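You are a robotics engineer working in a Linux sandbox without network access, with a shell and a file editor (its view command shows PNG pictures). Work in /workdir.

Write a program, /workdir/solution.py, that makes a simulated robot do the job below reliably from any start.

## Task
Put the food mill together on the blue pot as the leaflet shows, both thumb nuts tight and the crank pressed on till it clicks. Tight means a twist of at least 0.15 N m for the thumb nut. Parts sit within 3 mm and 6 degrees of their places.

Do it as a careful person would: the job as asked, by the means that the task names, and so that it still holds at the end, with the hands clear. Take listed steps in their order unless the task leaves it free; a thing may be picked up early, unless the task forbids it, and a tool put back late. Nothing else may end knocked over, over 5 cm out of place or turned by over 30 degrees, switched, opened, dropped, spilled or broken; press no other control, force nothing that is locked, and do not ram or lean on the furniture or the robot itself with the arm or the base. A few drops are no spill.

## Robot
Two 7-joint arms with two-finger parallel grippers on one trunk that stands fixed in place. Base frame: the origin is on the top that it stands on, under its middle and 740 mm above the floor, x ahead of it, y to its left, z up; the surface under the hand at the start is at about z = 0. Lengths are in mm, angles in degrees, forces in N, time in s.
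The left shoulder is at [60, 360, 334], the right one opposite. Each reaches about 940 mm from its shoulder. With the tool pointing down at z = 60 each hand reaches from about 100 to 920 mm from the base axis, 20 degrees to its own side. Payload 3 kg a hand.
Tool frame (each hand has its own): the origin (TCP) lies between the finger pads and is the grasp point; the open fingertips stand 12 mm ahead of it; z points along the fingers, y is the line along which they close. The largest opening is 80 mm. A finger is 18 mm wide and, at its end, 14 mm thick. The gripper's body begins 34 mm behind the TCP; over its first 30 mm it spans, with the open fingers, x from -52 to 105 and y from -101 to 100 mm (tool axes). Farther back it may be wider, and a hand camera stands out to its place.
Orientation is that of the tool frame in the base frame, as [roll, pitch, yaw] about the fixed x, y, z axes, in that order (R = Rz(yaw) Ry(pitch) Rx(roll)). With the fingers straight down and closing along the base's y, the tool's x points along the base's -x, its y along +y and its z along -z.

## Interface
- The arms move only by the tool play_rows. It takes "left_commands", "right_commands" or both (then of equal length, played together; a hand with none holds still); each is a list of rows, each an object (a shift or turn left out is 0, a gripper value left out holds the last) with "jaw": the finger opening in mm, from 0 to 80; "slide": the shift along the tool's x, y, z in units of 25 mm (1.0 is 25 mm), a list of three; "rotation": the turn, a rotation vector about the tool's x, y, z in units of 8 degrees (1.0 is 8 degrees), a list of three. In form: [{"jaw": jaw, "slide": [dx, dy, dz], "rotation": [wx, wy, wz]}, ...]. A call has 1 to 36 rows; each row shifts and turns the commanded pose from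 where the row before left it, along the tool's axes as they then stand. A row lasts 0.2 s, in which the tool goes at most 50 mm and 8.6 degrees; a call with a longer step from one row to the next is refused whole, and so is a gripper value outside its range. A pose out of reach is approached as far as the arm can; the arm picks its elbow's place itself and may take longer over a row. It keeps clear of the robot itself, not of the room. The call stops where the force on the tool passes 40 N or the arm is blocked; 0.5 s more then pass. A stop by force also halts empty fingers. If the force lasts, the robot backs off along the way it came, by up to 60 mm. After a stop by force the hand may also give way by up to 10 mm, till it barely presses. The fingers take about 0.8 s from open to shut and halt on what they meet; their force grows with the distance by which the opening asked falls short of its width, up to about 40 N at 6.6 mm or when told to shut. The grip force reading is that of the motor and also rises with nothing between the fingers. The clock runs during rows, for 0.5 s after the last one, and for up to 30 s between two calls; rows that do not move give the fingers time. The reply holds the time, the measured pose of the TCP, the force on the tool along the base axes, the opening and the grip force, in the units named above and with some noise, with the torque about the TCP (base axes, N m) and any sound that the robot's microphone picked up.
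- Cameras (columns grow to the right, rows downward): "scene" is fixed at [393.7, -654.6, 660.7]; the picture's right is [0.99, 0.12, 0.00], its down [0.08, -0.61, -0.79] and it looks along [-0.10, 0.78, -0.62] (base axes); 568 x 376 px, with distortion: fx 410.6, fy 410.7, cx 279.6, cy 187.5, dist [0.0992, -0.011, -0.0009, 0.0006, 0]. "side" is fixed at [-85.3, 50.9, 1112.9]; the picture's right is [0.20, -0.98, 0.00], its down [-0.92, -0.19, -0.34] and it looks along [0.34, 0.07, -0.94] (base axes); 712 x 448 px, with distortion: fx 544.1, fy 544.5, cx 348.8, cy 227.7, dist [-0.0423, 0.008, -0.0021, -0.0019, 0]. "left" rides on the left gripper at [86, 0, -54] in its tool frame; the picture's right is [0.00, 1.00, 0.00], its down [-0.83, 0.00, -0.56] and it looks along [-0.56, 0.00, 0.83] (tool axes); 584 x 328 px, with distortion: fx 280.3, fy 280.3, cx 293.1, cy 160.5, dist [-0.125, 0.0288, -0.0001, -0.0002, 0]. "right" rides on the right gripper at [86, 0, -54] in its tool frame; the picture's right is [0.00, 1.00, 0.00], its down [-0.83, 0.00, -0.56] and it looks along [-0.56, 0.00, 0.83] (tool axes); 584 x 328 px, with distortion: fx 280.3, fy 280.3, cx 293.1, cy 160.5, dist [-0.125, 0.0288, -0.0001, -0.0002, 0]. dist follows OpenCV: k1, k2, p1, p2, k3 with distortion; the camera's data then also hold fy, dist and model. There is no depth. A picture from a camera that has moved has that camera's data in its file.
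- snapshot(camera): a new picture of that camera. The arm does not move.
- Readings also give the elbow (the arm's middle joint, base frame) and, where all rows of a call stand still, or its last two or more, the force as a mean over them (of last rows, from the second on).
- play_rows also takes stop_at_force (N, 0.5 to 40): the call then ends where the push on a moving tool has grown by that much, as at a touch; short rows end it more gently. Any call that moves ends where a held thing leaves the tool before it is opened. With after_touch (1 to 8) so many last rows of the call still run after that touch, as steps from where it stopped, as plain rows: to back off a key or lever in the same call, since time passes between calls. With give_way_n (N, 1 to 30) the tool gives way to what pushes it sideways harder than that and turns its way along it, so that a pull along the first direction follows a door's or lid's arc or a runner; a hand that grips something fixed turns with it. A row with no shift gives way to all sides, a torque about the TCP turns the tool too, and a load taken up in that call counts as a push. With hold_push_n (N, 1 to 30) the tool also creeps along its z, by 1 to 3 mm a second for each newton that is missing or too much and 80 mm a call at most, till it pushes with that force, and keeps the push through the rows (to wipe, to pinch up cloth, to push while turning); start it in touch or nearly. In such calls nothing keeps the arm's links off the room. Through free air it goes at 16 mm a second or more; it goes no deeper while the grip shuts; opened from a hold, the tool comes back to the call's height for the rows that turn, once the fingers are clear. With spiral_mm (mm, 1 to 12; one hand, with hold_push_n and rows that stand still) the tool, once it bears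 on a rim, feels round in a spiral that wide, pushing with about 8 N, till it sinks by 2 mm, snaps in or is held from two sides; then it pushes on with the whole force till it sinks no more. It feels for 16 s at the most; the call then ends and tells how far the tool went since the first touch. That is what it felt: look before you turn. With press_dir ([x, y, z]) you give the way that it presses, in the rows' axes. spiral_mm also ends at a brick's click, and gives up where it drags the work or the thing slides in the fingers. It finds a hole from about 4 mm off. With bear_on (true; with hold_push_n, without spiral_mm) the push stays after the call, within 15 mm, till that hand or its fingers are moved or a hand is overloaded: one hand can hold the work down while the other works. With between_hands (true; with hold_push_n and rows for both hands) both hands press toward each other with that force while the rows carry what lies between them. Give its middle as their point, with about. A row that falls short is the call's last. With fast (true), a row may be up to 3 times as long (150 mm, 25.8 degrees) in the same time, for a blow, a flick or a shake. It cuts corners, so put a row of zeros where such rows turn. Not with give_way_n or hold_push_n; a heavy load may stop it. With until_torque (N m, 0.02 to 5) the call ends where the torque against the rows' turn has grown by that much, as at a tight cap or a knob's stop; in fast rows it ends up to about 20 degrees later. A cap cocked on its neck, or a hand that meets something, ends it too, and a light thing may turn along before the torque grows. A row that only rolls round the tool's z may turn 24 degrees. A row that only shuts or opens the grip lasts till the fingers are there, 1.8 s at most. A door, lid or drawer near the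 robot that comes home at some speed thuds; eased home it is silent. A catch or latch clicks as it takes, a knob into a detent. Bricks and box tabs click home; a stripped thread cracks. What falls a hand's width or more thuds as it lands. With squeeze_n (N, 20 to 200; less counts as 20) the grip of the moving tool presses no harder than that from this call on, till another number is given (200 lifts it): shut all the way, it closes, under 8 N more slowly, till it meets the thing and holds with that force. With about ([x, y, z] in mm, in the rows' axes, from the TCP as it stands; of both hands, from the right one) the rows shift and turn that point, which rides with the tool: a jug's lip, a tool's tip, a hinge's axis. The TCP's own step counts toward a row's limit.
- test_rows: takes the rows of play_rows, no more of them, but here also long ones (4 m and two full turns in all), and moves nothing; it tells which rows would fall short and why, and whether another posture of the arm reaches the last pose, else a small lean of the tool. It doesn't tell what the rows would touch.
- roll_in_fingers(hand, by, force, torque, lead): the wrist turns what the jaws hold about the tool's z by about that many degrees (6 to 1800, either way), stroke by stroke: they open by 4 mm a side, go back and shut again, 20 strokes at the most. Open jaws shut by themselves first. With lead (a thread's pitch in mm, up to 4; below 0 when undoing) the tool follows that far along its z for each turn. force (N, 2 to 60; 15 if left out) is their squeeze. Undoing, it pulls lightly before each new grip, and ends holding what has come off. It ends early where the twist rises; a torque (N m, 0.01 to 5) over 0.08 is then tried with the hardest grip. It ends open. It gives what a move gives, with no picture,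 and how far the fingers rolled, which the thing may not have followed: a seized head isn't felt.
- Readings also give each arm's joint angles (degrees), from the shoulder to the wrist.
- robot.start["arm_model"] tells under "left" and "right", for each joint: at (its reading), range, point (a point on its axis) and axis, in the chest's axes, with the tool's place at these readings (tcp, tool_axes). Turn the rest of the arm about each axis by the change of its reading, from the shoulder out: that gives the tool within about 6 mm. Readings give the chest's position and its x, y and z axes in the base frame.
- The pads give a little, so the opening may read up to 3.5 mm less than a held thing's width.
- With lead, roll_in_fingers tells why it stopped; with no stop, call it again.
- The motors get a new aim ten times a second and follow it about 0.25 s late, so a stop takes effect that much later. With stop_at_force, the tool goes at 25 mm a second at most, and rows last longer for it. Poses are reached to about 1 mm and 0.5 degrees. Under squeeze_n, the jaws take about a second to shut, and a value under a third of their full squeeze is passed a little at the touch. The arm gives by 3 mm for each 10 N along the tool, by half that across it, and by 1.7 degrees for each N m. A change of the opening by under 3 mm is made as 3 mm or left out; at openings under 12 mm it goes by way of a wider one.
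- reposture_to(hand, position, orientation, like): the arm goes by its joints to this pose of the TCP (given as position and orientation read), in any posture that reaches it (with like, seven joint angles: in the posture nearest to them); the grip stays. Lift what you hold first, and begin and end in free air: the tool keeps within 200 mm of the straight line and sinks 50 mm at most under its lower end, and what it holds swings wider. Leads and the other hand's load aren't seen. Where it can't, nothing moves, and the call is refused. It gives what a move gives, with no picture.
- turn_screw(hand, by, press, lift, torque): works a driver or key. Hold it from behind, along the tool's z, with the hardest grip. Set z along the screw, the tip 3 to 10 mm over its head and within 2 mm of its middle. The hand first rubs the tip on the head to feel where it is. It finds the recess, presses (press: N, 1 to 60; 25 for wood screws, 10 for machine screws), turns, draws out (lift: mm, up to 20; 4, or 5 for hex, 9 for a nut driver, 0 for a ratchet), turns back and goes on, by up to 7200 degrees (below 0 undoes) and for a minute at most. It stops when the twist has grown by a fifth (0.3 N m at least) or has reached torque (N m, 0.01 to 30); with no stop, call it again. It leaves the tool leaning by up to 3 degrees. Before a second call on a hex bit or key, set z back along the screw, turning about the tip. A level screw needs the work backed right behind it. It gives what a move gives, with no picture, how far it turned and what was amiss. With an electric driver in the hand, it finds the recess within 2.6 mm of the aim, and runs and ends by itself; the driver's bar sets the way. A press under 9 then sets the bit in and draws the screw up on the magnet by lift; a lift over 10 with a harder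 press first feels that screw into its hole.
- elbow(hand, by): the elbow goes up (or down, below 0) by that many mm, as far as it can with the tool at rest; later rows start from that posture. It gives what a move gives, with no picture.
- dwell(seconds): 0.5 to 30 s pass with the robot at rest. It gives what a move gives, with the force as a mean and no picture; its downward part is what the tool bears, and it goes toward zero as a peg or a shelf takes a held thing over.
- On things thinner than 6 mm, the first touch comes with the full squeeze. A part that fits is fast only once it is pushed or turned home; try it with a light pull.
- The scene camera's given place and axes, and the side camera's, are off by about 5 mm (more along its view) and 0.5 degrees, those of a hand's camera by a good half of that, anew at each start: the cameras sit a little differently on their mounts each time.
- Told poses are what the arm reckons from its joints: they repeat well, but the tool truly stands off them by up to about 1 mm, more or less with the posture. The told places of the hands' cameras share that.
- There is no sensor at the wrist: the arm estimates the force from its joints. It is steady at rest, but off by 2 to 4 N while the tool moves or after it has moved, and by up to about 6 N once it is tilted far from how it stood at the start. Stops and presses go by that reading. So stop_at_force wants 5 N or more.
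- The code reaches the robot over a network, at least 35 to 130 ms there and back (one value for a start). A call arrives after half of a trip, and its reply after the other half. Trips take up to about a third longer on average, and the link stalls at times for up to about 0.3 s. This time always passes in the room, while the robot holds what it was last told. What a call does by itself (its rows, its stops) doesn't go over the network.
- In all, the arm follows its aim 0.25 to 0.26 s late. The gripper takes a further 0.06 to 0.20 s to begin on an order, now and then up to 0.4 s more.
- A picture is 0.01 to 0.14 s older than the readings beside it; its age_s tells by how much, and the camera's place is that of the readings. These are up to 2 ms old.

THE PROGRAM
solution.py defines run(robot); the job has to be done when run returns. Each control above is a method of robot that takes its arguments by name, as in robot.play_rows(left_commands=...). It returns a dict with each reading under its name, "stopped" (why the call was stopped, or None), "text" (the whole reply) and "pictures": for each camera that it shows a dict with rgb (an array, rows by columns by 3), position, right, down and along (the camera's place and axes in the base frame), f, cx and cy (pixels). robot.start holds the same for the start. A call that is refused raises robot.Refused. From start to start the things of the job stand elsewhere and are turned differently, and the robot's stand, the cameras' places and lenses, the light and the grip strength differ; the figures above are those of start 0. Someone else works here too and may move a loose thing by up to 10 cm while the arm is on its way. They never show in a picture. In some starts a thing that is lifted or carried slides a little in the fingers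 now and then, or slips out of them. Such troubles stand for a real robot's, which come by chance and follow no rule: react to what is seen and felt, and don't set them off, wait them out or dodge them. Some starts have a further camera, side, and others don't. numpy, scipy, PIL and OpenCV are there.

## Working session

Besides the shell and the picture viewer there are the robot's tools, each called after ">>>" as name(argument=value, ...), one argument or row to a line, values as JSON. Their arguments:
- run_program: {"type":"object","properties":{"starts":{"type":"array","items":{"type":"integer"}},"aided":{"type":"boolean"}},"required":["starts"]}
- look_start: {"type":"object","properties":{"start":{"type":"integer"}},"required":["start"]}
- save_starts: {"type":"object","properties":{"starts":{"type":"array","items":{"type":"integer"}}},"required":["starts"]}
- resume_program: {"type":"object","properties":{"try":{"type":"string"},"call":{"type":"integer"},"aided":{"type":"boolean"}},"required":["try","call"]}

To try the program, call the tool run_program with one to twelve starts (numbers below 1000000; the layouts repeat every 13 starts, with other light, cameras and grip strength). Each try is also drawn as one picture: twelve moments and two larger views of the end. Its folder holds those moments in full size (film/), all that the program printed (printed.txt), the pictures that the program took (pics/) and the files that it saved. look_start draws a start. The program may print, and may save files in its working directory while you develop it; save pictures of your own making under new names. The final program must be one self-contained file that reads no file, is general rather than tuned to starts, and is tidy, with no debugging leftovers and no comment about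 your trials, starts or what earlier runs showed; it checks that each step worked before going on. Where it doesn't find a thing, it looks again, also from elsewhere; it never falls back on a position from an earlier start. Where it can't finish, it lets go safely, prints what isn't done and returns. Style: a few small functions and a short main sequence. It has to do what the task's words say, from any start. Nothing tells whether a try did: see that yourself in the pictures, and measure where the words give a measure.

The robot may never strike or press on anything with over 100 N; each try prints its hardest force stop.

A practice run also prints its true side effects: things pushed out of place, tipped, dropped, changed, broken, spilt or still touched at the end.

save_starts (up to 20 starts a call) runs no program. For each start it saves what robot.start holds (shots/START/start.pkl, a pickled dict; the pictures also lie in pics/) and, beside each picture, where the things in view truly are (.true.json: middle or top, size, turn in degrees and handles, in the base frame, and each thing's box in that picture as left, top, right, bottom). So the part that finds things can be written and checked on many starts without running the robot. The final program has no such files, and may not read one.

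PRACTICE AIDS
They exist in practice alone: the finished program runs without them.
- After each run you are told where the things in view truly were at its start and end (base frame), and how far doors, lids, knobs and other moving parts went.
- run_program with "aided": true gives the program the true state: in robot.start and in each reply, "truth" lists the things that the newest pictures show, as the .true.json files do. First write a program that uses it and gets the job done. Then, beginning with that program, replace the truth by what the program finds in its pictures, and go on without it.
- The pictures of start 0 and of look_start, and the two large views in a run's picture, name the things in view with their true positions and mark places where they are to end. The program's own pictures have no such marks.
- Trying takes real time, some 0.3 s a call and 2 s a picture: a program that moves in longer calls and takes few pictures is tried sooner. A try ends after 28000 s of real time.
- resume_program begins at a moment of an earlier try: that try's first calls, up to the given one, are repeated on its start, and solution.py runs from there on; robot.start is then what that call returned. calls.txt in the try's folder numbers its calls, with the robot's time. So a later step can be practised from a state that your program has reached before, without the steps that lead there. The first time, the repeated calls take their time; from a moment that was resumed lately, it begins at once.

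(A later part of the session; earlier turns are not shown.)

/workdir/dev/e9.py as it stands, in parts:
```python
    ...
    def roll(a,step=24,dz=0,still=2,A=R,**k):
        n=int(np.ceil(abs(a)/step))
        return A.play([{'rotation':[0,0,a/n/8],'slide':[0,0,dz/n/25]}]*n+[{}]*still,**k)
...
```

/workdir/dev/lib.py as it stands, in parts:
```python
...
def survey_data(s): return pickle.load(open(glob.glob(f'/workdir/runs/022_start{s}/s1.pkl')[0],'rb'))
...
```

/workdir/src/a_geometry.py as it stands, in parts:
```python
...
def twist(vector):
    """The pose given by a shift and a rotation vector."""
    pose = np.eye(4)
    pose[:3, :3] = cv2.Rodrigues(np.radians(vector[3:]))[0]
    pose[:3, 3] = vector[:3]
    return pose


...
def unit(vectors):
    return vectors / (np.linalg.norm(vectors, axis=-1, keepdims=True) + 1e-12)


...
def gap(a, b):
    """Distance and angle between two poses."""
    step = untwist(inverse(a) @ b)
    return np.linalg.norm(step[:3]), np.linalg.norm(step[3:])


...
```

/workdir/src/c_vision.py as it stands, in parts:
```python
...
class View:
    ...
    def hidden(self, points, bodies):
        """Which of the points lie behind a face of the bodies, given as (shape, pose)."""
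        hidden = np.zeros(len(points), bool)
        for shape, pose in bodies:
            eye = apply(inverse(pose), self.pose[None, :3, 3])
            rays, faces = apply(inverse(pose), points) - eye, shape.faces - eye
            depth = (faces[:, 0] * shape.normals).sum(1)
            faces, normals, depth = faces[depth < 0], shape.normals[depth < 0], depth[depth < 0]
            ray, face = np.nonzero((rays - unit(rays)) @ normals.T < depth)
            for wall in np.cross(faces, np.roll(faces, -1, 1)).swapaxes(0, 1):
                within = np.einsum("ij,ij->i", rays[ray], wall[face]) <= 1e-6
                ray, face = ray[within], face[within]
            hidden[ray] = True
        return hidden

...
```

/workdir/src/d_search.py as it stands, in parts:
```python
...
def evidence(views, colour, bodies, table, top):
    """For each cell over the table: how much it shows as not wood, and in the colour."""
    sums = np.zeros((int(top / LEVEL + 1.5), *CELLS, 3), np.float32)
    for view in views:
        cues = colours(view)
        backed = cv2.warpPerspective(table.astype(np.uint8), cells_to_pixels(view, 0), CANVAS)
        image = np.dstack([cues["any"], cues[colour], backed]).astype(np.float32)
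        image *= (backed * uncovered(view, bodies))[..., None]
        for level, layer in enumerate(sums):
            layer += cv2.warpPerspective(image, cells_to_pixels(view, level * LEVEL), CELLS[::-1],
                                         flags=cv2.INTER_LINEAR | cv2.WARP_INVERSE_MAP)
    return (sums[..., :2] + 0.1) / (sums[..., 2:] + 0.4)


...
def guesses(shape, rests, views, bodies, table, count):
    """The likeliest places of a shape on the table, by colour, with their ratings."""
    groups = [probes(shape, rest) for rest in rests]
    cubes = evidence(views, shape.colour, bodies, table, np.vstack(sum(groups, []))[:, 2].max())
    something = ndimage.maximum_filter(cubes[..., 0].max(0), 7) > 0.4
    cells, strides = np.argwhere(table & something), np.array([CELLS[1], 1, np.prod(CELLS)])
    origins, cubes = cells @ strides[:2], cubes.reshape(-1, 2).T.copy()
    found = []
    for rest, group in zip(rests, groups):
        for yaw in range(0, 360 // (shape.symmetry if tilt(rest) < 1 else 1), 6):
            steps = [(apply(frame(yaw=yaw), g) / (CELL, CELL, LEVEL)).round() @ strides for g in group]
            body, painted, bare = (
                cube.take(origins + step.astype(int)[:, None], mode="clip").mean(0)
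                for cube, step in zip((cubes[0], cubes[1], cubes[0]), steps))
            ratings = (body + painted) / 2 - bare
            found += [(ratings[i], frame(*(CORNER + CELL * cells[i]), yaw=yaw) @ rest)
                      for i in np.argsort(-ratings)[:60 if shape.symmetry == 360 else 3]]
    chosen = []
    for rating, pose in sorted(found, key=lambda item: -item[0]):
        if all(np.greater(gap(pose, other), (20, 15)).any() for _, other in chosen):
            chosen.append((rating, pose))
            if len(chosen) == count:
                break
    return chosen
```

```bash
cd /workdir && python3 - <<'EOF'
s=open('src/d_search.py').read()
s=s.replace("return (sums[..., :2] + 0.1) / (sums[..., 2:] + 0.4)","return (sums[..., :2] + (0.1, 0)) / (sums[..., 2:] + 0.3)")
s=s.replace("origins, cubes = cells @ strides[:2], cubes.reshape(-1, 2).T.copy()","origins, solid, coloured = cells @ strides[:2], cubes[..., 0] ** 2, cubes[..., 1].copy()")
s=s.replace("(cubes[0], cubes[1], cubes[0])","(solid, coloured, solid)")
s=s.replace("ratings = (body + painted) / 2 - bare","ratings = body + painted / 2 - bare")
open('src/d_search.py','w').write(s)
s=open('src/c_vision.py').read()
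old=s[s.index("            ray, face = np.nonzero("):s.index("        return hidden")]
new='''            ways, middles = unit(rays), unit(faces.mean(1))
            cones = np.einsum("fkc,fc->fk", unit(faces), middles).min(1)
            ray, face = np.nonzero(ways @ middles.T >= cones)
            walls = np.cross(faces, np.roll(faces, -1, 1))[face]
            within = (np.einsum("rkc,rc->rk", walls, ways[ray]) <= 1e-6).all(1)
            behind = ((rays - ways)[ray] * normals[face]).sum(1) < depth[face]
            hidden[ray[within & behind]] = True
'''
s=s.replace(old,new)
open('src/c_vision.py','w').write(s)
EOF
export OMP_NUM_THREADS=1 OPENBLAS_NUM_THREADS=1; python3 dev/t8.py 100 101 102 103 104 105 > v/a.txt 2>&1 & python3 dev/t8.py 106 107 108 109 110 111 > v/b.txt 2>&1; wait; cat v/a.txt v/b.txt | grep -v '^table' | cut -c1-150
```

```text
100 left 0.74 [ 0.09  0.04 -0.03  0.04 -0.03  0.02]
100 right 0.72 [ 0.15  0.07 -0.07  0.05 -0.07  0.02]
  leaflet        err [0.13 0.14 0.46] yaw    0.4 n4 (1.00,0.87,1) (0.91,0.47,5) (0.81,0.15,45) (0.79,0.10,65) t 1.7 1.1
  enamel pot     err [-0.28 -0.51  1.13] yaw   -0.2 n4 (0.58,0.72,1) (0.51,0.72,1) (0.39,0.66,1) (0.37,0.57,1) t 1.1 1.3
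  mill bowl      err [-0.58 -0.87  0.67] yaw    0.2 n4 (0.75,0.72,1) (0.40,0.59,1) (0.35,0.06,92) (0.34,0.66,2) t 1.1 1.7
  sieve disc     err [ 0.08 -1.06  1.09] yaw    0.1 n4 (1.36,0.86,2) (0.98,0.86,1) t 0.5 0.6
  cross bar      err [-0.28 -0.67  0.83] yaw   -0.6 n4 (1.19,0.88,1) (0.76,0.51,59) (0.60,0.21,75) (0.60,0.18,63) t 0.7 1.0
  mill crank     err [-0.1  -0.11 -0.56] yaw   -0.7 n4 (0.80,0.70,1) (0.74,0.70,1) (0.71,0.41,12) (0.63,0.20,22) t 1.0 0.8
  mill paddle    err [-0.34 -2.33 -0.69] yaw   -1.3 n4 (0.62,0.20,789) (0.61,0.63,2) (0.60,0.20,790) (0.59,0.19,780) t 1.0 1.1
  thumb nut      err [-0.1  -0.33 -0.19] yaw    0.0 n4 (1.05,0.67,0) (0.84,0.76,310) t 0.6 0.4
  thumb nut      err [-0.4  -1.55  0.18] yaw   -0.0 n4 (0.84,0.76,2) (0.46,0.49,259) (0.33,0.21,618) t 0.5 0.6
  spacer sleeve  err [-0.52 -0.63  0.31] yaw    0.0 n4 (1.17,0.71,1) (0.55,0.29,354) (0.55,0.30,678) (0.53,0.16,530) t 0.6 0.8
101 left 0.71 [-0.5  -0.05  0.02 -0.02  0.2  -0.1 ]
101 right 0.68 [ 0.08  0.14 -0.05  0.1  -0.04  0.01]
  leaflet        err [-0.96  0.32  1.27] yaw   -0.1 n4 (1.03,0.86,2) (0.93,0.41,7) (0.81,0.33,6) (0.79,0.18,32) t 1.6 1.0
  enamel pot     err [-0.39 -1.04 -0.37] yaw    0.4 n4 (0.52,0.65,1) (0.39,0.65,1) (0.33,0.05,141) (0.29,0.56,4) t 1.2 1.3
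  mill bowl      err [0.62 0.87 1.3 ] yaw   -0.1 n4 (0.80,0.71,2) (0.48,0.60,1) (0.41,0.09,31) (0.40,0.44,6) t 1.2 1.7
  sieve disc     err [-0.44 -1.59  0.11] yaw    0.0 n4 (1.34,0.77,2) (0.96,0.77,2) (0.93,0.77,2) t 0.6 0.9
  cross bar      err [ 0.06 -0.69  0.48] yaw   -0.2 n4 (1.11,0.80,1) (0.75,0.53,20) (0.63,0.25,53) (0.60,0.15,246) t 0.8 1.2
  mill crank     err [ 1.17 -1.24 -0.61] yaw    0.5 n4 (0.71,0.67,2) (0.63,0.39,12) (0.62,0.55,9) (0.62,0.67,2) t 1.3 1.0
  mill paddle    err [-0.03  0.21 -0.27] yaw    0.4 n4 (0.67,0.61,0) (0.66,0.10,698) (0.65,0.12,703) (0.65,0.08,726) t 1.1 1.2
  thumb nut      err [ 0.55 -0.54 -0.34] yaw   -0.1 n4 (1.06,0.69,1) (0.82,0.73,357) (0.53,0.49,96) t 0.5 0.7
  thumb nut      err [-0.34  0.14 -0.13] yaw   -0.1 n4 (0.82,0.73,0) (0.53,0.49,393) (0.43,0.14,592) t 0.6 0.7
  spacer sleeve  err [ 0.18 -0.49  0.23] yaw    0.2 n4 (1.15,0.69,1) (0.75,0.28,635) (0.72,0.21,540) (0.58,0.13,208) t 0.6 0.9
102 left 0.71 [-0.18 -0.17  0.09 -0.09  0.08 -0.03]
102 right 0.74 [ 0.06 -0.04  0.02 -0.01 -0.03  0.01]
  leaflet        err [0.57 0.51 1.1 ] yaw   -0.3 n4 (1.01,0.87,1) (0.88,0.20,37) (0.87,0.41,5) (0.82,0.55,4) t 1.8 1.1
  enamel pot     err [0.48 0.1  0.77] yaw    0.3 n4 (0.46,0.70,1) (0.39,0.10,147) (0.38,0.12,161) (0.37,0.11,147) t 1.2 1.5
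  mill bowl      err [0.38 0.03 0.2 ] yaw    0.4 n4 (0.79,0.70,0) (0.40,0.47,5) (0.35,0.08,78) (0.34,0.07,91) t 1.2 2.0
  sieve disc     err [0.04 0.37 1.08] yaw   -0.0 n4 (1.36,0.86,1) (1.00,0.60,5) t 0.5 0.6
  cross bar      err [0.02 0.38 0.93] yaw   -0.4 n4 (1.17,0.86,1) (0.76,0.21,103) (0.71,0.64,18) (0.70,0.17,44) t 0.7 1.1
  mill crank     err [ 1.28 -0.11 -0.5 ] yaw    0.6 n4 (0.85,0.66,1) (0.73,0.65,3) (0.67,0.35,12) (0.61,0.38,20) t 1.1 1.0
  mill paddle    err [ 0.84 -0.22 -0.21] yaw    1.6 n4 (0.63,0.61,1) (0.63,0.20,665) (0.54,0.17,667) (0.54,0.21,671) t 1.1 1.2
  thumb nut      err [ 1.26  0.18 -0.94] yaw   -0.0 n4 (1.03,0.74,2) (0.95,0.73,628) (0.49,0.53,148) t 0.5 0.6
  thumb nut      err [ 0.33 -0.3  -0.46] yaw    0.4 n4 (0.95,0.73,1) (0.49,0.53,493) (0.33,0.38,384) t 0.6 0.7
  spacer sleeve  err [0.84 0.03 0.43] yaw    0.0 n4 (1.20,0.69,1) (0.66,0.22,432) (0.64,0.32,577) (0.63,0.28,519) t 0.6 0.9
103 left 0.71 [ 0.02  0.04 -0.01  0.04 -0.01  0.01]
103 right 0.71 [-0.3   0.03 -0.04  0.04  0.12 -0.06]
  leaflet        err [-0.25  0.1   0.52] yaw   -0.2 n4 (1.01,0.92,1) (0.89,0.25,20) (0.84,0.35,3) (0.81,0.15,52) t 1.7 1.0
  enamel pot     err [-0.86  0.47  1.38] yaw    0.5 n4 (0.50,0.69,2) (0.32,0.09,152) (0.31,0.08,143) (0.31,0.54,2) t 1.1 1.3
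  mill bowl      err [-0.67 -0.33  0.34] yaw   -0.1 n4 (0.74,0.67,1) (0.39,0.52,5) (0.37,0.04,108) (0.36,0.53,1) t 1.1 1.6
  sieve disc     err [0.09 0.72 1.06] yaw    0.2 n4 (1.38,0.86,1) (1.02,0.57,7) (0.98,0.58,5) t 0.5 0.9
  cross bar      err [-0.36  0.92  0.55] yaw    0.4 n4 (1.19,0.86,1) (0.99,0.64,10) (0.75,0.67,17) (0.73,0.26,31) t 0.7 1.0
  mill crank     err [ 0.13 -0.22  0.39] yaw   -0.7 n4 (0.81,0.65,0) (0.71,0.43,13) (0.71,0.65,1) (0.60,0.37,18) t 1.1 0.9
  mill paddle    err [-1.    0.68 -0.75] yaw   -0.8 n4 (0.64,0.61,1) (0.60,0.62,2) (0.51,0.25,7) (0.50,0.06,456) t 1.0 1.2
  thumb nut      err [-0.98  0.42 -0.48] yaw   -0.0 n4 (1.09,0.69,1) (0.98,0.78,177) (0.53,0.49,183) t 0.5 0.6
  thumb nut      err [-1.11  0.75  0.05] yaw   -0.0 n4 (0.98,0.78,1) (0.53,0.49,248) t 0.6 0.5
  spacer sleeve  err [-1.02  0.36  1.03] yaw    0.1 n4 (1.19,0.67,1) (0.66,0.24,275) (0.66,0.23,797) (0.62,0.31,313) t 0.6 0.7
104 left 0.7 [-0.38 -0.05  0.06 -0.02  0.16 -0.08]
104 right 0.74 [-0.34 -0.01  0.    0.01  0.15 -0.06]
  leaflet        err [1.26 1.64 0.62] yaw   -0.3 n4 (1.04,0.87,2) (0.90,0.41,3) (0.86,0.59,5) (0.85,0.16,39) t 1.6 1.0
  enamel pot     err [0.28 0.2  0.07] yaw    0.7 n4 (0.45,0.72,0) (0.30,0.16,37) (0.29,0.58,0) (0.28,0.54,0) t 1.2 1.4
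  mill bowl      err [-0.12  1.57 -0.45] yaw    0.5 n4 (0.73,0.74,2) (0.32,0.07,71) (0.31,0.08,90) (0.31,0.08,45) t 1.3 2.0
  sieve disc     err [-0.01  0.05  0.  ] yaw   -0.2 n4 (1.32,0.81,0) (0.99,0.84,1) t 0.6 0.7
  cross bar      err [ 1.37  0.33 -0.58] yaw   -0.3 n4 (1.11,0.89,2) (0.80,0.22,29) (0.71,0.58,60) (0.57,0.18,267) t 0.8 1.1
  mill crank     err [ 0.95 -0.51 -0.16] yaw   -0.4 n4 (0.82,0.71,1) (0.75,0.71,1) (0.74,0.40,14) (0.71,0.20,51) t 1.2 1.0
  mill paddle    err [ 67.29 602.28   0.02] yaw  -35.6 n4 (0.64,0.23,606) (0.59,0.21,606) (0.59,0.24,600) (0.58,0.19,624) t 1.3 1.3
  thumb nut      err [ 1.05  0.57 -0.31] yaw   -0.0 n4 (0.96,0.79,1) (0.90,0.78,253) t 0.6 0.5
  thumb nut      err [-0.03  0.57 -0.18] yaw   -0.3 n4 (0.90,0.78,1) (0.43,0.25,96) (0.43,0.52,326) t 0.6 0.7
  spacer sleeve  err [0.53 0.6  0.27] yaw   -0.1 n4 (1.11,0.72,1) (0.74,0.23,244) (0.67,0.27,341) (0.62,0.31,453) t 0.6 0.9
105 left 0.7 [-0.2  -0.15  0.1  -0.1   0.08 -0.04]
105 right 0.72 [-0.27 -0.14  0.07 -0.07  0.11 -0.04]
  leaflet        err [-1.28 -0.29  0.91] yaw   -0.2 n4 (0.96,0.88,2) (0.83,0.18,31) (0.82,0.44,7) (0.76,0.30,12) t 1.5 1.0
  enamel pot     err [-0.35  0.26  1.1 ] yaw   -0.4 n4 (0.46,0.68,1) (0.33,0.42,6) (0.30,0.34,9) (0.29,0.20,15) t 1.1 1.4
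  mill bowl      err [-0.14 -0.69  0.74] yaw   -0.3 n4 (0.70,0.65,1) (0.40,0.52,1) (0.38,0.04,110) (0.37,0.64,1) t 1.2 1.9
  sieve disc     err [-0.48  0.74  0.99] yaw   -0.2 n4 (1.35,0.87,1) (1.00,0.87,1) t 0.5 0.6
  cross bar      err [ 0.54  0.37 -5.28] yaw   -0.3 n4 (1.18,0.80,5) (0.77,0.52,57) (0.77,0.63,17) (0.76,0.47,74) t 0.7 1.1
  mill crank     err [ 0.47 -0.53  0.01] yaw   -0.6 n4 (0.73,0.67,1) (0.68,0.39,12) (0.63,0.42,13) (0.61,0.65,2) t 1.1 0.9
  mill paddle    err [1.06 0.83 0.36] yaw    2.8 n4 (0.55,0.58,1) (0.48,0.62,2) (0.46,0.14,789) (0.45,0.29,2) t 1.1 1.2
  thumb nut      err [-0.05  0.6  -0.61] yaw    0.3 n4 (0.96,0.77,1) (0.89,0.73,333) t 0.5 0.4
  thumb nut      err [-0.62 -0.04 -0.21] yaw   -0.1 n4 (0.89,0.73,1) (0.43,0.41,199) t 0.5 0.4
  spacer sleeve  err [-0.42 -0.92  1.04] yaw    0.1 n4 (1.12,0.72,1) (0.65,0.20,393) (0.62,0.24,465) (0.57,0.28,328) t 0.5 0.8
106 left 0.74 [ 0.33 -0.16  0.06 -0.11 -0.14  0.05]
106 right 0.73 [-0.01 -0.07 -0.01 -0.04 -0.   -0.01]
  leaflet        err [-0.49 -1.25  0.8 ] yaw    0.6 n4 (0.91,0.85,2) (0.82,0.31,14) (0.80,0.45,5) (0.75,0.22,25) t 1.6 1.0
  enamel pot     err [-0.26 -0.92  0.73] yaw    0.3 n4 (0.63,0.72,1) (0.47,0.72,1) (0.39,0.61,1) (0.35,0.20,355) t 1.2 1.3
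  mill bowl      err [-0.48 -0.9   0.58] yaw    0.3 n4 (0.79,0.71,1) (0.38,0.05,44) (0.38,0.09,91) (0.38,0.04,106) t 1.2 1.7
  sieve disc     err [ 0.23 -2.24  0.2 ] yaw   -0.1 n4 (1.36,0.82,2) t 0.5 0.3
  cross bar      err [ 0.09 -1.45 -0.35] yaw    0.3 n4 (1.22,0.86,1) (0.70,0.30,60) (0.62,0.44,81) (0.60,0.65,15) t 0.7 1.0
  mill crank     err [-0.38 -1.32  0.47] yaw   -0.0 n4 (0.81,0.63,1) (0.67,0.32,13) (0.67,0.30,20) (0.66,0.58,6) t 1.1 0.9
  mill paddle    err [ 140.01 -786.82    0.01] yaw   24.5 n4 (0.77,0.11,799) (0.74,0.12,819) (0.73,0.08,797) (0.66,0.10,820) t 1.0 1.1
  thumb nut      err [-0.29 -0.46  0.25] yaw   -0.0 n4 (1.04,0.64,1) (0.91,0.74,242) (0.49,0.03,442) t 0.5 0.6
  thumb nut      err [-0.34 -1.18 -0.26] yaw    0.3 n4 (0.91,0.74,1) (0.49,0.03,543) (0.47,0.53,205) (0.44,0.29,270) t 0.5 0.8
  spacer sleeve  err [ 1.34 -2.21  0.26] yaw    0.2 n4 (1.20,0.73,3) (0.65,0.24,298) (0.60,0.02,671) (0.59,0.27,995) t 0.5 0.8
107 left 0.75 [-0.06 -0.2   0.08 -0.11  0.02 -0.02]
107 right 0.74 [-0.09 -0.43  0.2  -0.26  0.03 -0.02]
  leaflet        err [0.25 0.41 0.59] yaw   -0.1 n4 (1.10,0.46,1) (1.07,0.82,1) (0.84,0.17,22) (0.82,0.14,14) t 1.6 0.9
  enamel pot     err [-0.17  0.78  1.23] yaw    0.2 n4 (0.60,0.70,1) (0.40,0.70,1) (0.37,0.27,286) (0.37,0.06,382) t 1.3 1.2
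  mill bowl      err [-0.53  0.6   1.1 ] yaw    0.6 n4 (0.60,0.66,1) (0.41,0.51,2) (0.37,0.08,114) (0.35,0.05,87) t 1.3 2.1
  sieve disc     err [-0.78  0.65  1.01] yaw   -0.1 n4 (1.35,0.86,1) (0.98,0.86,1) (0.98,0.86,1) t 0.5 1.0
  cross bar      err [-0.44  0.55 -0.66] yaw   -0.1 n4 (1.17,0.87,1) (0.98,0.87,1) (0.70,0.54,52) (0.59,0.09,74) t 0.7 1.1
  mill crank     err [-0.98  0.62  0.37] yaw   -0.4 n4 (0.97,0.70,1) (0.87,0.40,13) (0.73,0.70,2) (0.70,0.46,12) t 1.3 0.9
  mill paddle    err [-0.17 -0.42  0.16] yaw    2.8 n4 (0.71,0.57,0) (0.71,0.57,0) (0.58,0.57,0) (0.57,0.04,909) t 1.1 0.9
  thumb nut      err [-0.67  0.29 -0.49] yaw   -0.0 n4 (0.97,0.75,1) (0.95,0.71,171) (0.51,0.50,372) t 0.6 0.7
  thumb nut      err [-0.46  0.25 -0.29] yaw    0.1 n4 (0.95,0.71,1) (0.51,0.50,228) (0.37,0.14,671) t 0.6 0.5
  spacer sleeve  err [0.14 0.39 0.14] yaw    0.0 n4 (1.25,0.74,0) (0.80,0.11,565) (0.74,0.00,560) (0.71,0.12,578) t 0.6 0.4
108 left 0.74 [ 0.1  -0.02 -0.01  0.02 -0.04  0.01]
108 right 0.77 [-0.36 -0.12  0.07 -0.07  0.16 -0.07]
  leaflet        err [-0.46  2.58  0.03] yaw   -0.2 n4 (1.08,0.45,3) (1.07,0.84,3) (0.84,0.28,33) (0.81,0.39,8) t 1.8 1.0
  enamel pot     err [-0.53  1.19  0.17] yaw    0.7 n4 (0.47,0.69,1) (0.40,0.24,311) (0.37,0.18,322) (0.35,0.10,409) t 1.2 1.3
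  mill bowl      err [-2.77  2.21  0.69] yaw    0.0 n4 (0.74,0.68,4) (0.39,0.10,108) (0.37,0.07,82) (0.37,0.19,23) t 1.2 1.9
  sieve disc     err [-1.3   0.79  2.79] yaw   -0.2 n4 (1.35,0.81,3) (1.00,0.83,3) t 0.6 0.6
  cross bar      err [-1.44  0.97  0.48] yaw    0.5 n4 (1.11,0.80,2) (0.95,0.50,92) (0.90,0.43,78) (0.90,0.33,106) t 0.7 1.1
  mill crank     err [-2.07  1.67 -0.01] yaw    0.6 n4 (0.92,0.64,3) (0.88,0.41,12) (0.78,0.39,16) (0.75,0.41,13) t 1.0 0.9
  mill paddle    err [-1.95  1.57  0.5 ] yaw    1.4 n4 (0.78,0.17,770) (0.77,0.17,769) (0.77,0.56,3) (0.73,0.12,26) t 1.1 0.9
  thumb nut      err [-1.79  0.83 -0.84] yaw   -0.2 n4 (0.92,0.69,2) (0.91,0.62,211) (0.52,0.47,382) t 0.6 0.7
  thumb nut      err [-1.52  1.18 -0.58] yaw    0.0 n4 (0.91,0.62,2) (0.52,0.47,549) (0.41,0.09,846) (0.37,0.17,751) t 0.6 0.6
  spacer sleeve  err [-2.22  1.92  0.43] yaw   -0.2 n4 (1.25,0.68,3) (0.76,0.11,290) (0.73,0.11,297) (0.73,0.00,253) t 0.6 0.5
109 left 0.74 [ 0.01  0.05 -0.05  0.04 -0.   -0.  ]
109 right 0.73 [ 0.21 -0.11  0.03 -0.07 -0.08  0.04]
  leaflet        err [-0.48 -0.25  1.12] yaw   -0.3 n4 (0.98,0.87,1) (0.88,0.49,6) (0.80,0.25,19) (0.80,0.19,54) t 1.6 1.1
  enamel pot     err [-0.57  0.49  1.23] yaw    0.3 n4 (0.58,0.73,1) (0.38,0.56,1) (0.38,0.62,3) (0.37,0.60,1) t 1.2 1.2
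  mill bowl      err [-1.32 -0.14  0.76] yaw    0.4 n4 (0.87,0.67,2) (0.43,0.55,2) (0.37,0.05,119) (0.37,0.05,97) t 1.1 1.9
  sieve disc     err [-1.35 -0.95  1.06] yaw   -0.4 n4 (1.39,0.85,2) (0.99,0.85,2) t 0.5 0.6
  cross bar      err [-1.03 -0.21  0.85] yaw   -0.4 n4 (1.20,0.89,1) (0.86,0.16,97) (0.81,0.54,56) (0.77,0.32,26) t 0.7 1.1
  mill crank     err [ 0.42 -0.11  0.15] yaw   -0.6 n4 (0.76,0.64,0) (0.71,0.63,1) (0.62,0.30,14) (0.61,0.30,11) t 1.2 0.9
  mill paddle    err [-1.62 -0.04 -0.77] yaw   -0.8 n4 (0.71,0.60,2) (0.67,0.58,2) (0.52,0.60,2) (0.50,0.11,675) t 1.1 1.2
  thumb nut      err [-0.79 -0.58 -0.73] yaw   -0.1 n4 (0.95,0.77,1) (0.93,0.75,127) t 0.5 0.4
  thumb nut      err [-1.37 -0.36  0.25] yaw    0.0 n4 (0.93,0.75,1) (0.47,0.52,186) (0.35,0.16,452) t 0.5 0.6
  spacer sleeve  err [-0.64 -0.84  0.48] yaw    0.1 n4 (1.18,0.71,1) (0.63,0.34,757) (0.56,0.23,450) (0.53,0.12,512) t 0.6 0.7
110 left 0.75 [ 0.57 -0.18  0.08 -0.12 -0.25  0.09]
110 right 0.74 [ 0.11  0.09 -0.07  0.08 -0.05  0.01]
  leaflet        err [ 0.19 -1.45  0.86] yaw    0.5 n4 (0.96,0.90,2) (0.84,0.54,39) (0.84,0.37,7) (0.76,0.19,24) t 1.6 1.1
  enamel pot     err [ 0.69 -1.75  0.58] yaw   -0.3 n4 (0.55,0.71,2) (0.43,0.57,2) (0.38,0.16,24) (0.37,0.56,4) t 1.3 1.4
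  mill bowl      err [-0.93 -0.75  1.49] yaw   -0.4 n4 (0.72,0.69,2) (0.41,0.69,2) (0.37,0.57,2) (0.36,0.04,126) t 1.2 1.9
  sieve disc     err [ 0.31 -1.73 -0.11] yaw    0.0 n4 (1.35,0.81,2) (1.01,0.69,4) t 0.6 0.7
  cross bar      err [-0.72 -1.85 -1.98] yaw   -0.2 n4 (1.18,0.86,3) (0.81,0.53,64) (0.75,0.20,80) (0.74,0.80,8) t 0.9 1.2
  mill crank     err [ 0.07 -0.91  1.11] yaw   -0.5 n4 (0.82,0.68,1) (0.69,0.42,13) (0.65,0.68,1) (0.64,0.52,8) t 1.4 0.9
  mill paddle    err [-1.15 -2.01 -0.43] yaw    1.6 n4 (0.62,0.09,772) (0.60,0.13,768) (0.59,0.61,2) (0.56,0.12,777) t 1.2 1.3
  thumb nut      err [ 0.39 -2.46 -0.04] yaw   -0.1 n4 (1.01,0.73,2) (0.89,0.76,409) t 0.6 0.5
  thumb nut      err [ 0.97 -1.32 -0.12] yaw   -0.2 n4 (0.89,0.76,2) (0.46,0.45,93) (0.34,0.18,601) t 0.6 0.7
  spacer sleeve  err [ 0.46 -1.85 -0.15] yaw   -0.0 n4 (1.17,0.71,2) (0.67,0.25,573) (0.54,0.26,318) (0.53,0.28,898) t 0.6 0.9
111 left 0.69 [-0.1   0.12 -0.05  0.09  0.04 -0.02]
111 right 0.72 [-0.29 -0.16  0.09 -0.09  0.13 -0.04]
  leaflet        err [-0.78 -0.34  0.29] yaw   -0.3 n4 (1.01,0.86,1) (0.89,0.40,7) (0.87,0.28,20) (0.78,0.17,42) t 1.7 1.1
  enamel pot     err [-0.61  1.81  0.73] yaw    0.6 n4 (0.46,0.69,2) (0.35,0.05,142) (0.32,0.12,39) (0.30,0.15,35) t 1.2 1.5
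  mill bowl      err [-0.08  0.18  0.33] yaw    0.2 n4 (0.75,0.64,0) (0.36,0.09,36) (0.36,0.23,16) (0.35,0.50,3) t 1.1 1.9
  sieve disc     err [-0.1   0.29  1.63] yaw   -0.0 n4 (1.36,0.86,2) (1.00,0.84,1) t 0.6 0.6
  cross bar      err [ 0.31  0.67 -0.01] yaw   -0.3 n4 (1.20,0.87,1) (0.71,0.26,22) (0.61,0.44,90) (0.61,0.58,56) t 0.8 1.1
  mill crank     err [-0.3   0.43  0.42] yaw   -0.7 n4 (0.82,0.64,1) (0.76,0.64,1) (0.70,0.32,19) (0.69,0.34,12) t 1.1 1.0
  mill paddle    err [ 0.29 -0.59  0.4 ] yaw    3.0 n4 (0.60,0.14,644) (0.56,0.56,1) (0.55,0.13,657) (0.54,0.35,7) t 1.1 1.2
  thumb nut      err [-0.46  1.14 -0.73] yaw    0.4 n4 (0.91,0.76,1) (0.88,0.78,243) t 0.5 0.4
  thumb nut      err [ 0.37  0.73 -0.22] yaw    0.3 n4 (0.88,0.78,1) (0.43,0.50,149) (0.34,0.19,688) t 0.5 0.6
  spacer sleeve  err [0.31 0.93 0.55] yaw   -0.1 n4 (1.11,0.69,1) (0.65,0.30,250) (0.60,0.31,798) (0.53,0.18,820) t 0.5 0.8
```

```bash
cd /workdir && cat > dev/t9.py <<'EOF'
exec(open('/workdir/dev/lib.py').read())
def fk(m,q):
    T=np.eye(4); P=[];A=[]
    for i in range(7):
        a=unit(np.array(m['axis'][i])); p=np.array(m['point'][i])+(0,0,334.1); S=twist(np.r_[0,0,0,a*(q[i]-m['at'][i])]); S[:3,3]=p-S[:3,:3]@p; T=T@S; P.append(T[:3,:3]@p+T[:3,3]); A.append(T[:3,:3]@a)
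    U=np.eye(4); U[:3,:3]=np.array(m['tool_axes']).T; U[:3,3]=np.array(m['tcp'])+(0,0,334.1)
    return T@U,np.array(P),np.array(A)
def ik(m,q,poses,k=0):
    q=np.array(q,float)
    for G in poses:
        for _ in range(3):
            T,P,A=fk(m,q); e=np.r_[(G-T)[:3,3]/300,Rotation.from_matrix(G[:3,:3]@T[:3,:3].T).as_rotvec()]
            J=np.vstack([np.cross(A,T[:3,3]-P).T/300,A.T]); q+=np.degrees(np.linalg.pinv(J)@e)
    return q
d=survey_data(104)
for n,q0,T0,poses,q1,T1 in d['moves']:
    m=d['model'][n]; q=ik(m,q0,poses); print(n[0],np.array(q1).round(0),(q-q1).round(0),np.round(gap(fk(m,q1)[0],T1),1))
EOF
python3 dev/t9.py
```

```text
l [  2. -13.   0. 126.   0.  67.   2.] [ 0.  0.  0. -0. -0. -0.  0.] [0.2 0.1]
r [22. 12.  6. 96. -1. 72. 28.] [ 0.  0. -0.  0.  0.  0. -0.] [0.5 0.1]
l [-30. -22. -27. 132. -10.  68.   9.] [ 0.  0. -0. -0.  0.  0. -0.] [0.7 0.1]
r [-24. -23. -32. 132. -12.  68.  10.] [ 1. -0. -1. -0. -1.  0.  1.] [0.5 0.1]
l [-19.  -3. -21. 114.  -0. 111.   1.] [ 0. -0.  0.  0. -0. -0.  0.] [0.3 0. ]
l [ -2.  -3.  -3. 114.  -0. 111.   0.] [ 0. -0. -0.  0.  0. -0.  0.] [0.4 0.1]
l [ 15.  -3.  14. 114.   0. 111.  -0.] [ 0. -0. -0. -0. -0. -0. -0.] [0.3 0.1]
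l [ 32.  -4.  32. 114.   1. 111.  -2.] [ 0.  1.  0. -0. -0.  0.  1.] [0.7 0.1]
l [27. 11. 26. 96. -5. 86.  3.] [-0. -1.  0.  1.  0. -1. -0.] [0.5 0.1]
l [10. 10. 11. 97. -1. 85.  1.] [ 0.  0.  0. -1. -0.  0.  0.] [0.6 0.1]
l [-7. 10. -4. 96.  1. 86. -0.] [ 0. -0.  0.  0. -0. -0.  0.] [0.5 0.1]
l [-23.  10. -18.  97.   3.  85.  -2.] [-0.  0.  0. -0.  0.  0. -0.] [0.3 0.1]
l [ -2. -14.   2. 126.   0.  67.  -0.] [-0.  0.  0. -0.  0. -0.  0.] [0.5 0. ]
l [-32. -21. -26. 132.  -9.  68.   8.] [ 0.  0.  0. -0. -0. -0.  0.] [0.3 0.1]
r [-14.  -3. -26. 114.  -1. 111.   1.] [ 0. -0. -1.  0. -0. -0. -0.] [0.4 0.1]
r [  3.  -3.  -8. 114.  -0. 111.   0.] [ 0. -0. -0. -0.  0. -0.  0.] [0.1 0.1]
r [ 20.  -3.  10. 114.   0. 111.  -1.] [ 0.  0. -0. -0.  0. -0.  0.] [0.5 0.1]
r [ 37.  -3.  28. 114.   1. 111.  -1.] [ 0. -0. -0.  0.  0. -0. -0.] [0.4 0. ]
r [30. 11. 22. 96. -3. 86.  3.] [ 0. -0. -0.  0. -0. -0. -0.] [0.5 0.1]
r [13. 10.  7. 97. -1. 85.  1.] [ 0.  0. -0. -0. -0.  0.  0.] [0.6 0.1]
r [-3. 10. -7. 96.  1. 86. -1.] [-0. -0. -0.  1.  0. -0. -0.] [1.  0.1]
r [-20.  10. -22.  97.   4.  86.  -3.] [ 0.  0. -0. -0. -0. -0. -0.] [0.6 0.1]
r [  5. -14.  -5. 126.  -2.  67.   1.] [-4. -0.  4.  0.  1.  0. -1.] [1.  0.2]
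r [-26. -22. -31. 132. -12.  68.  10.] [ 1.  0. -1. -0. -1. -0.  0.] [0.5 0.1]
```

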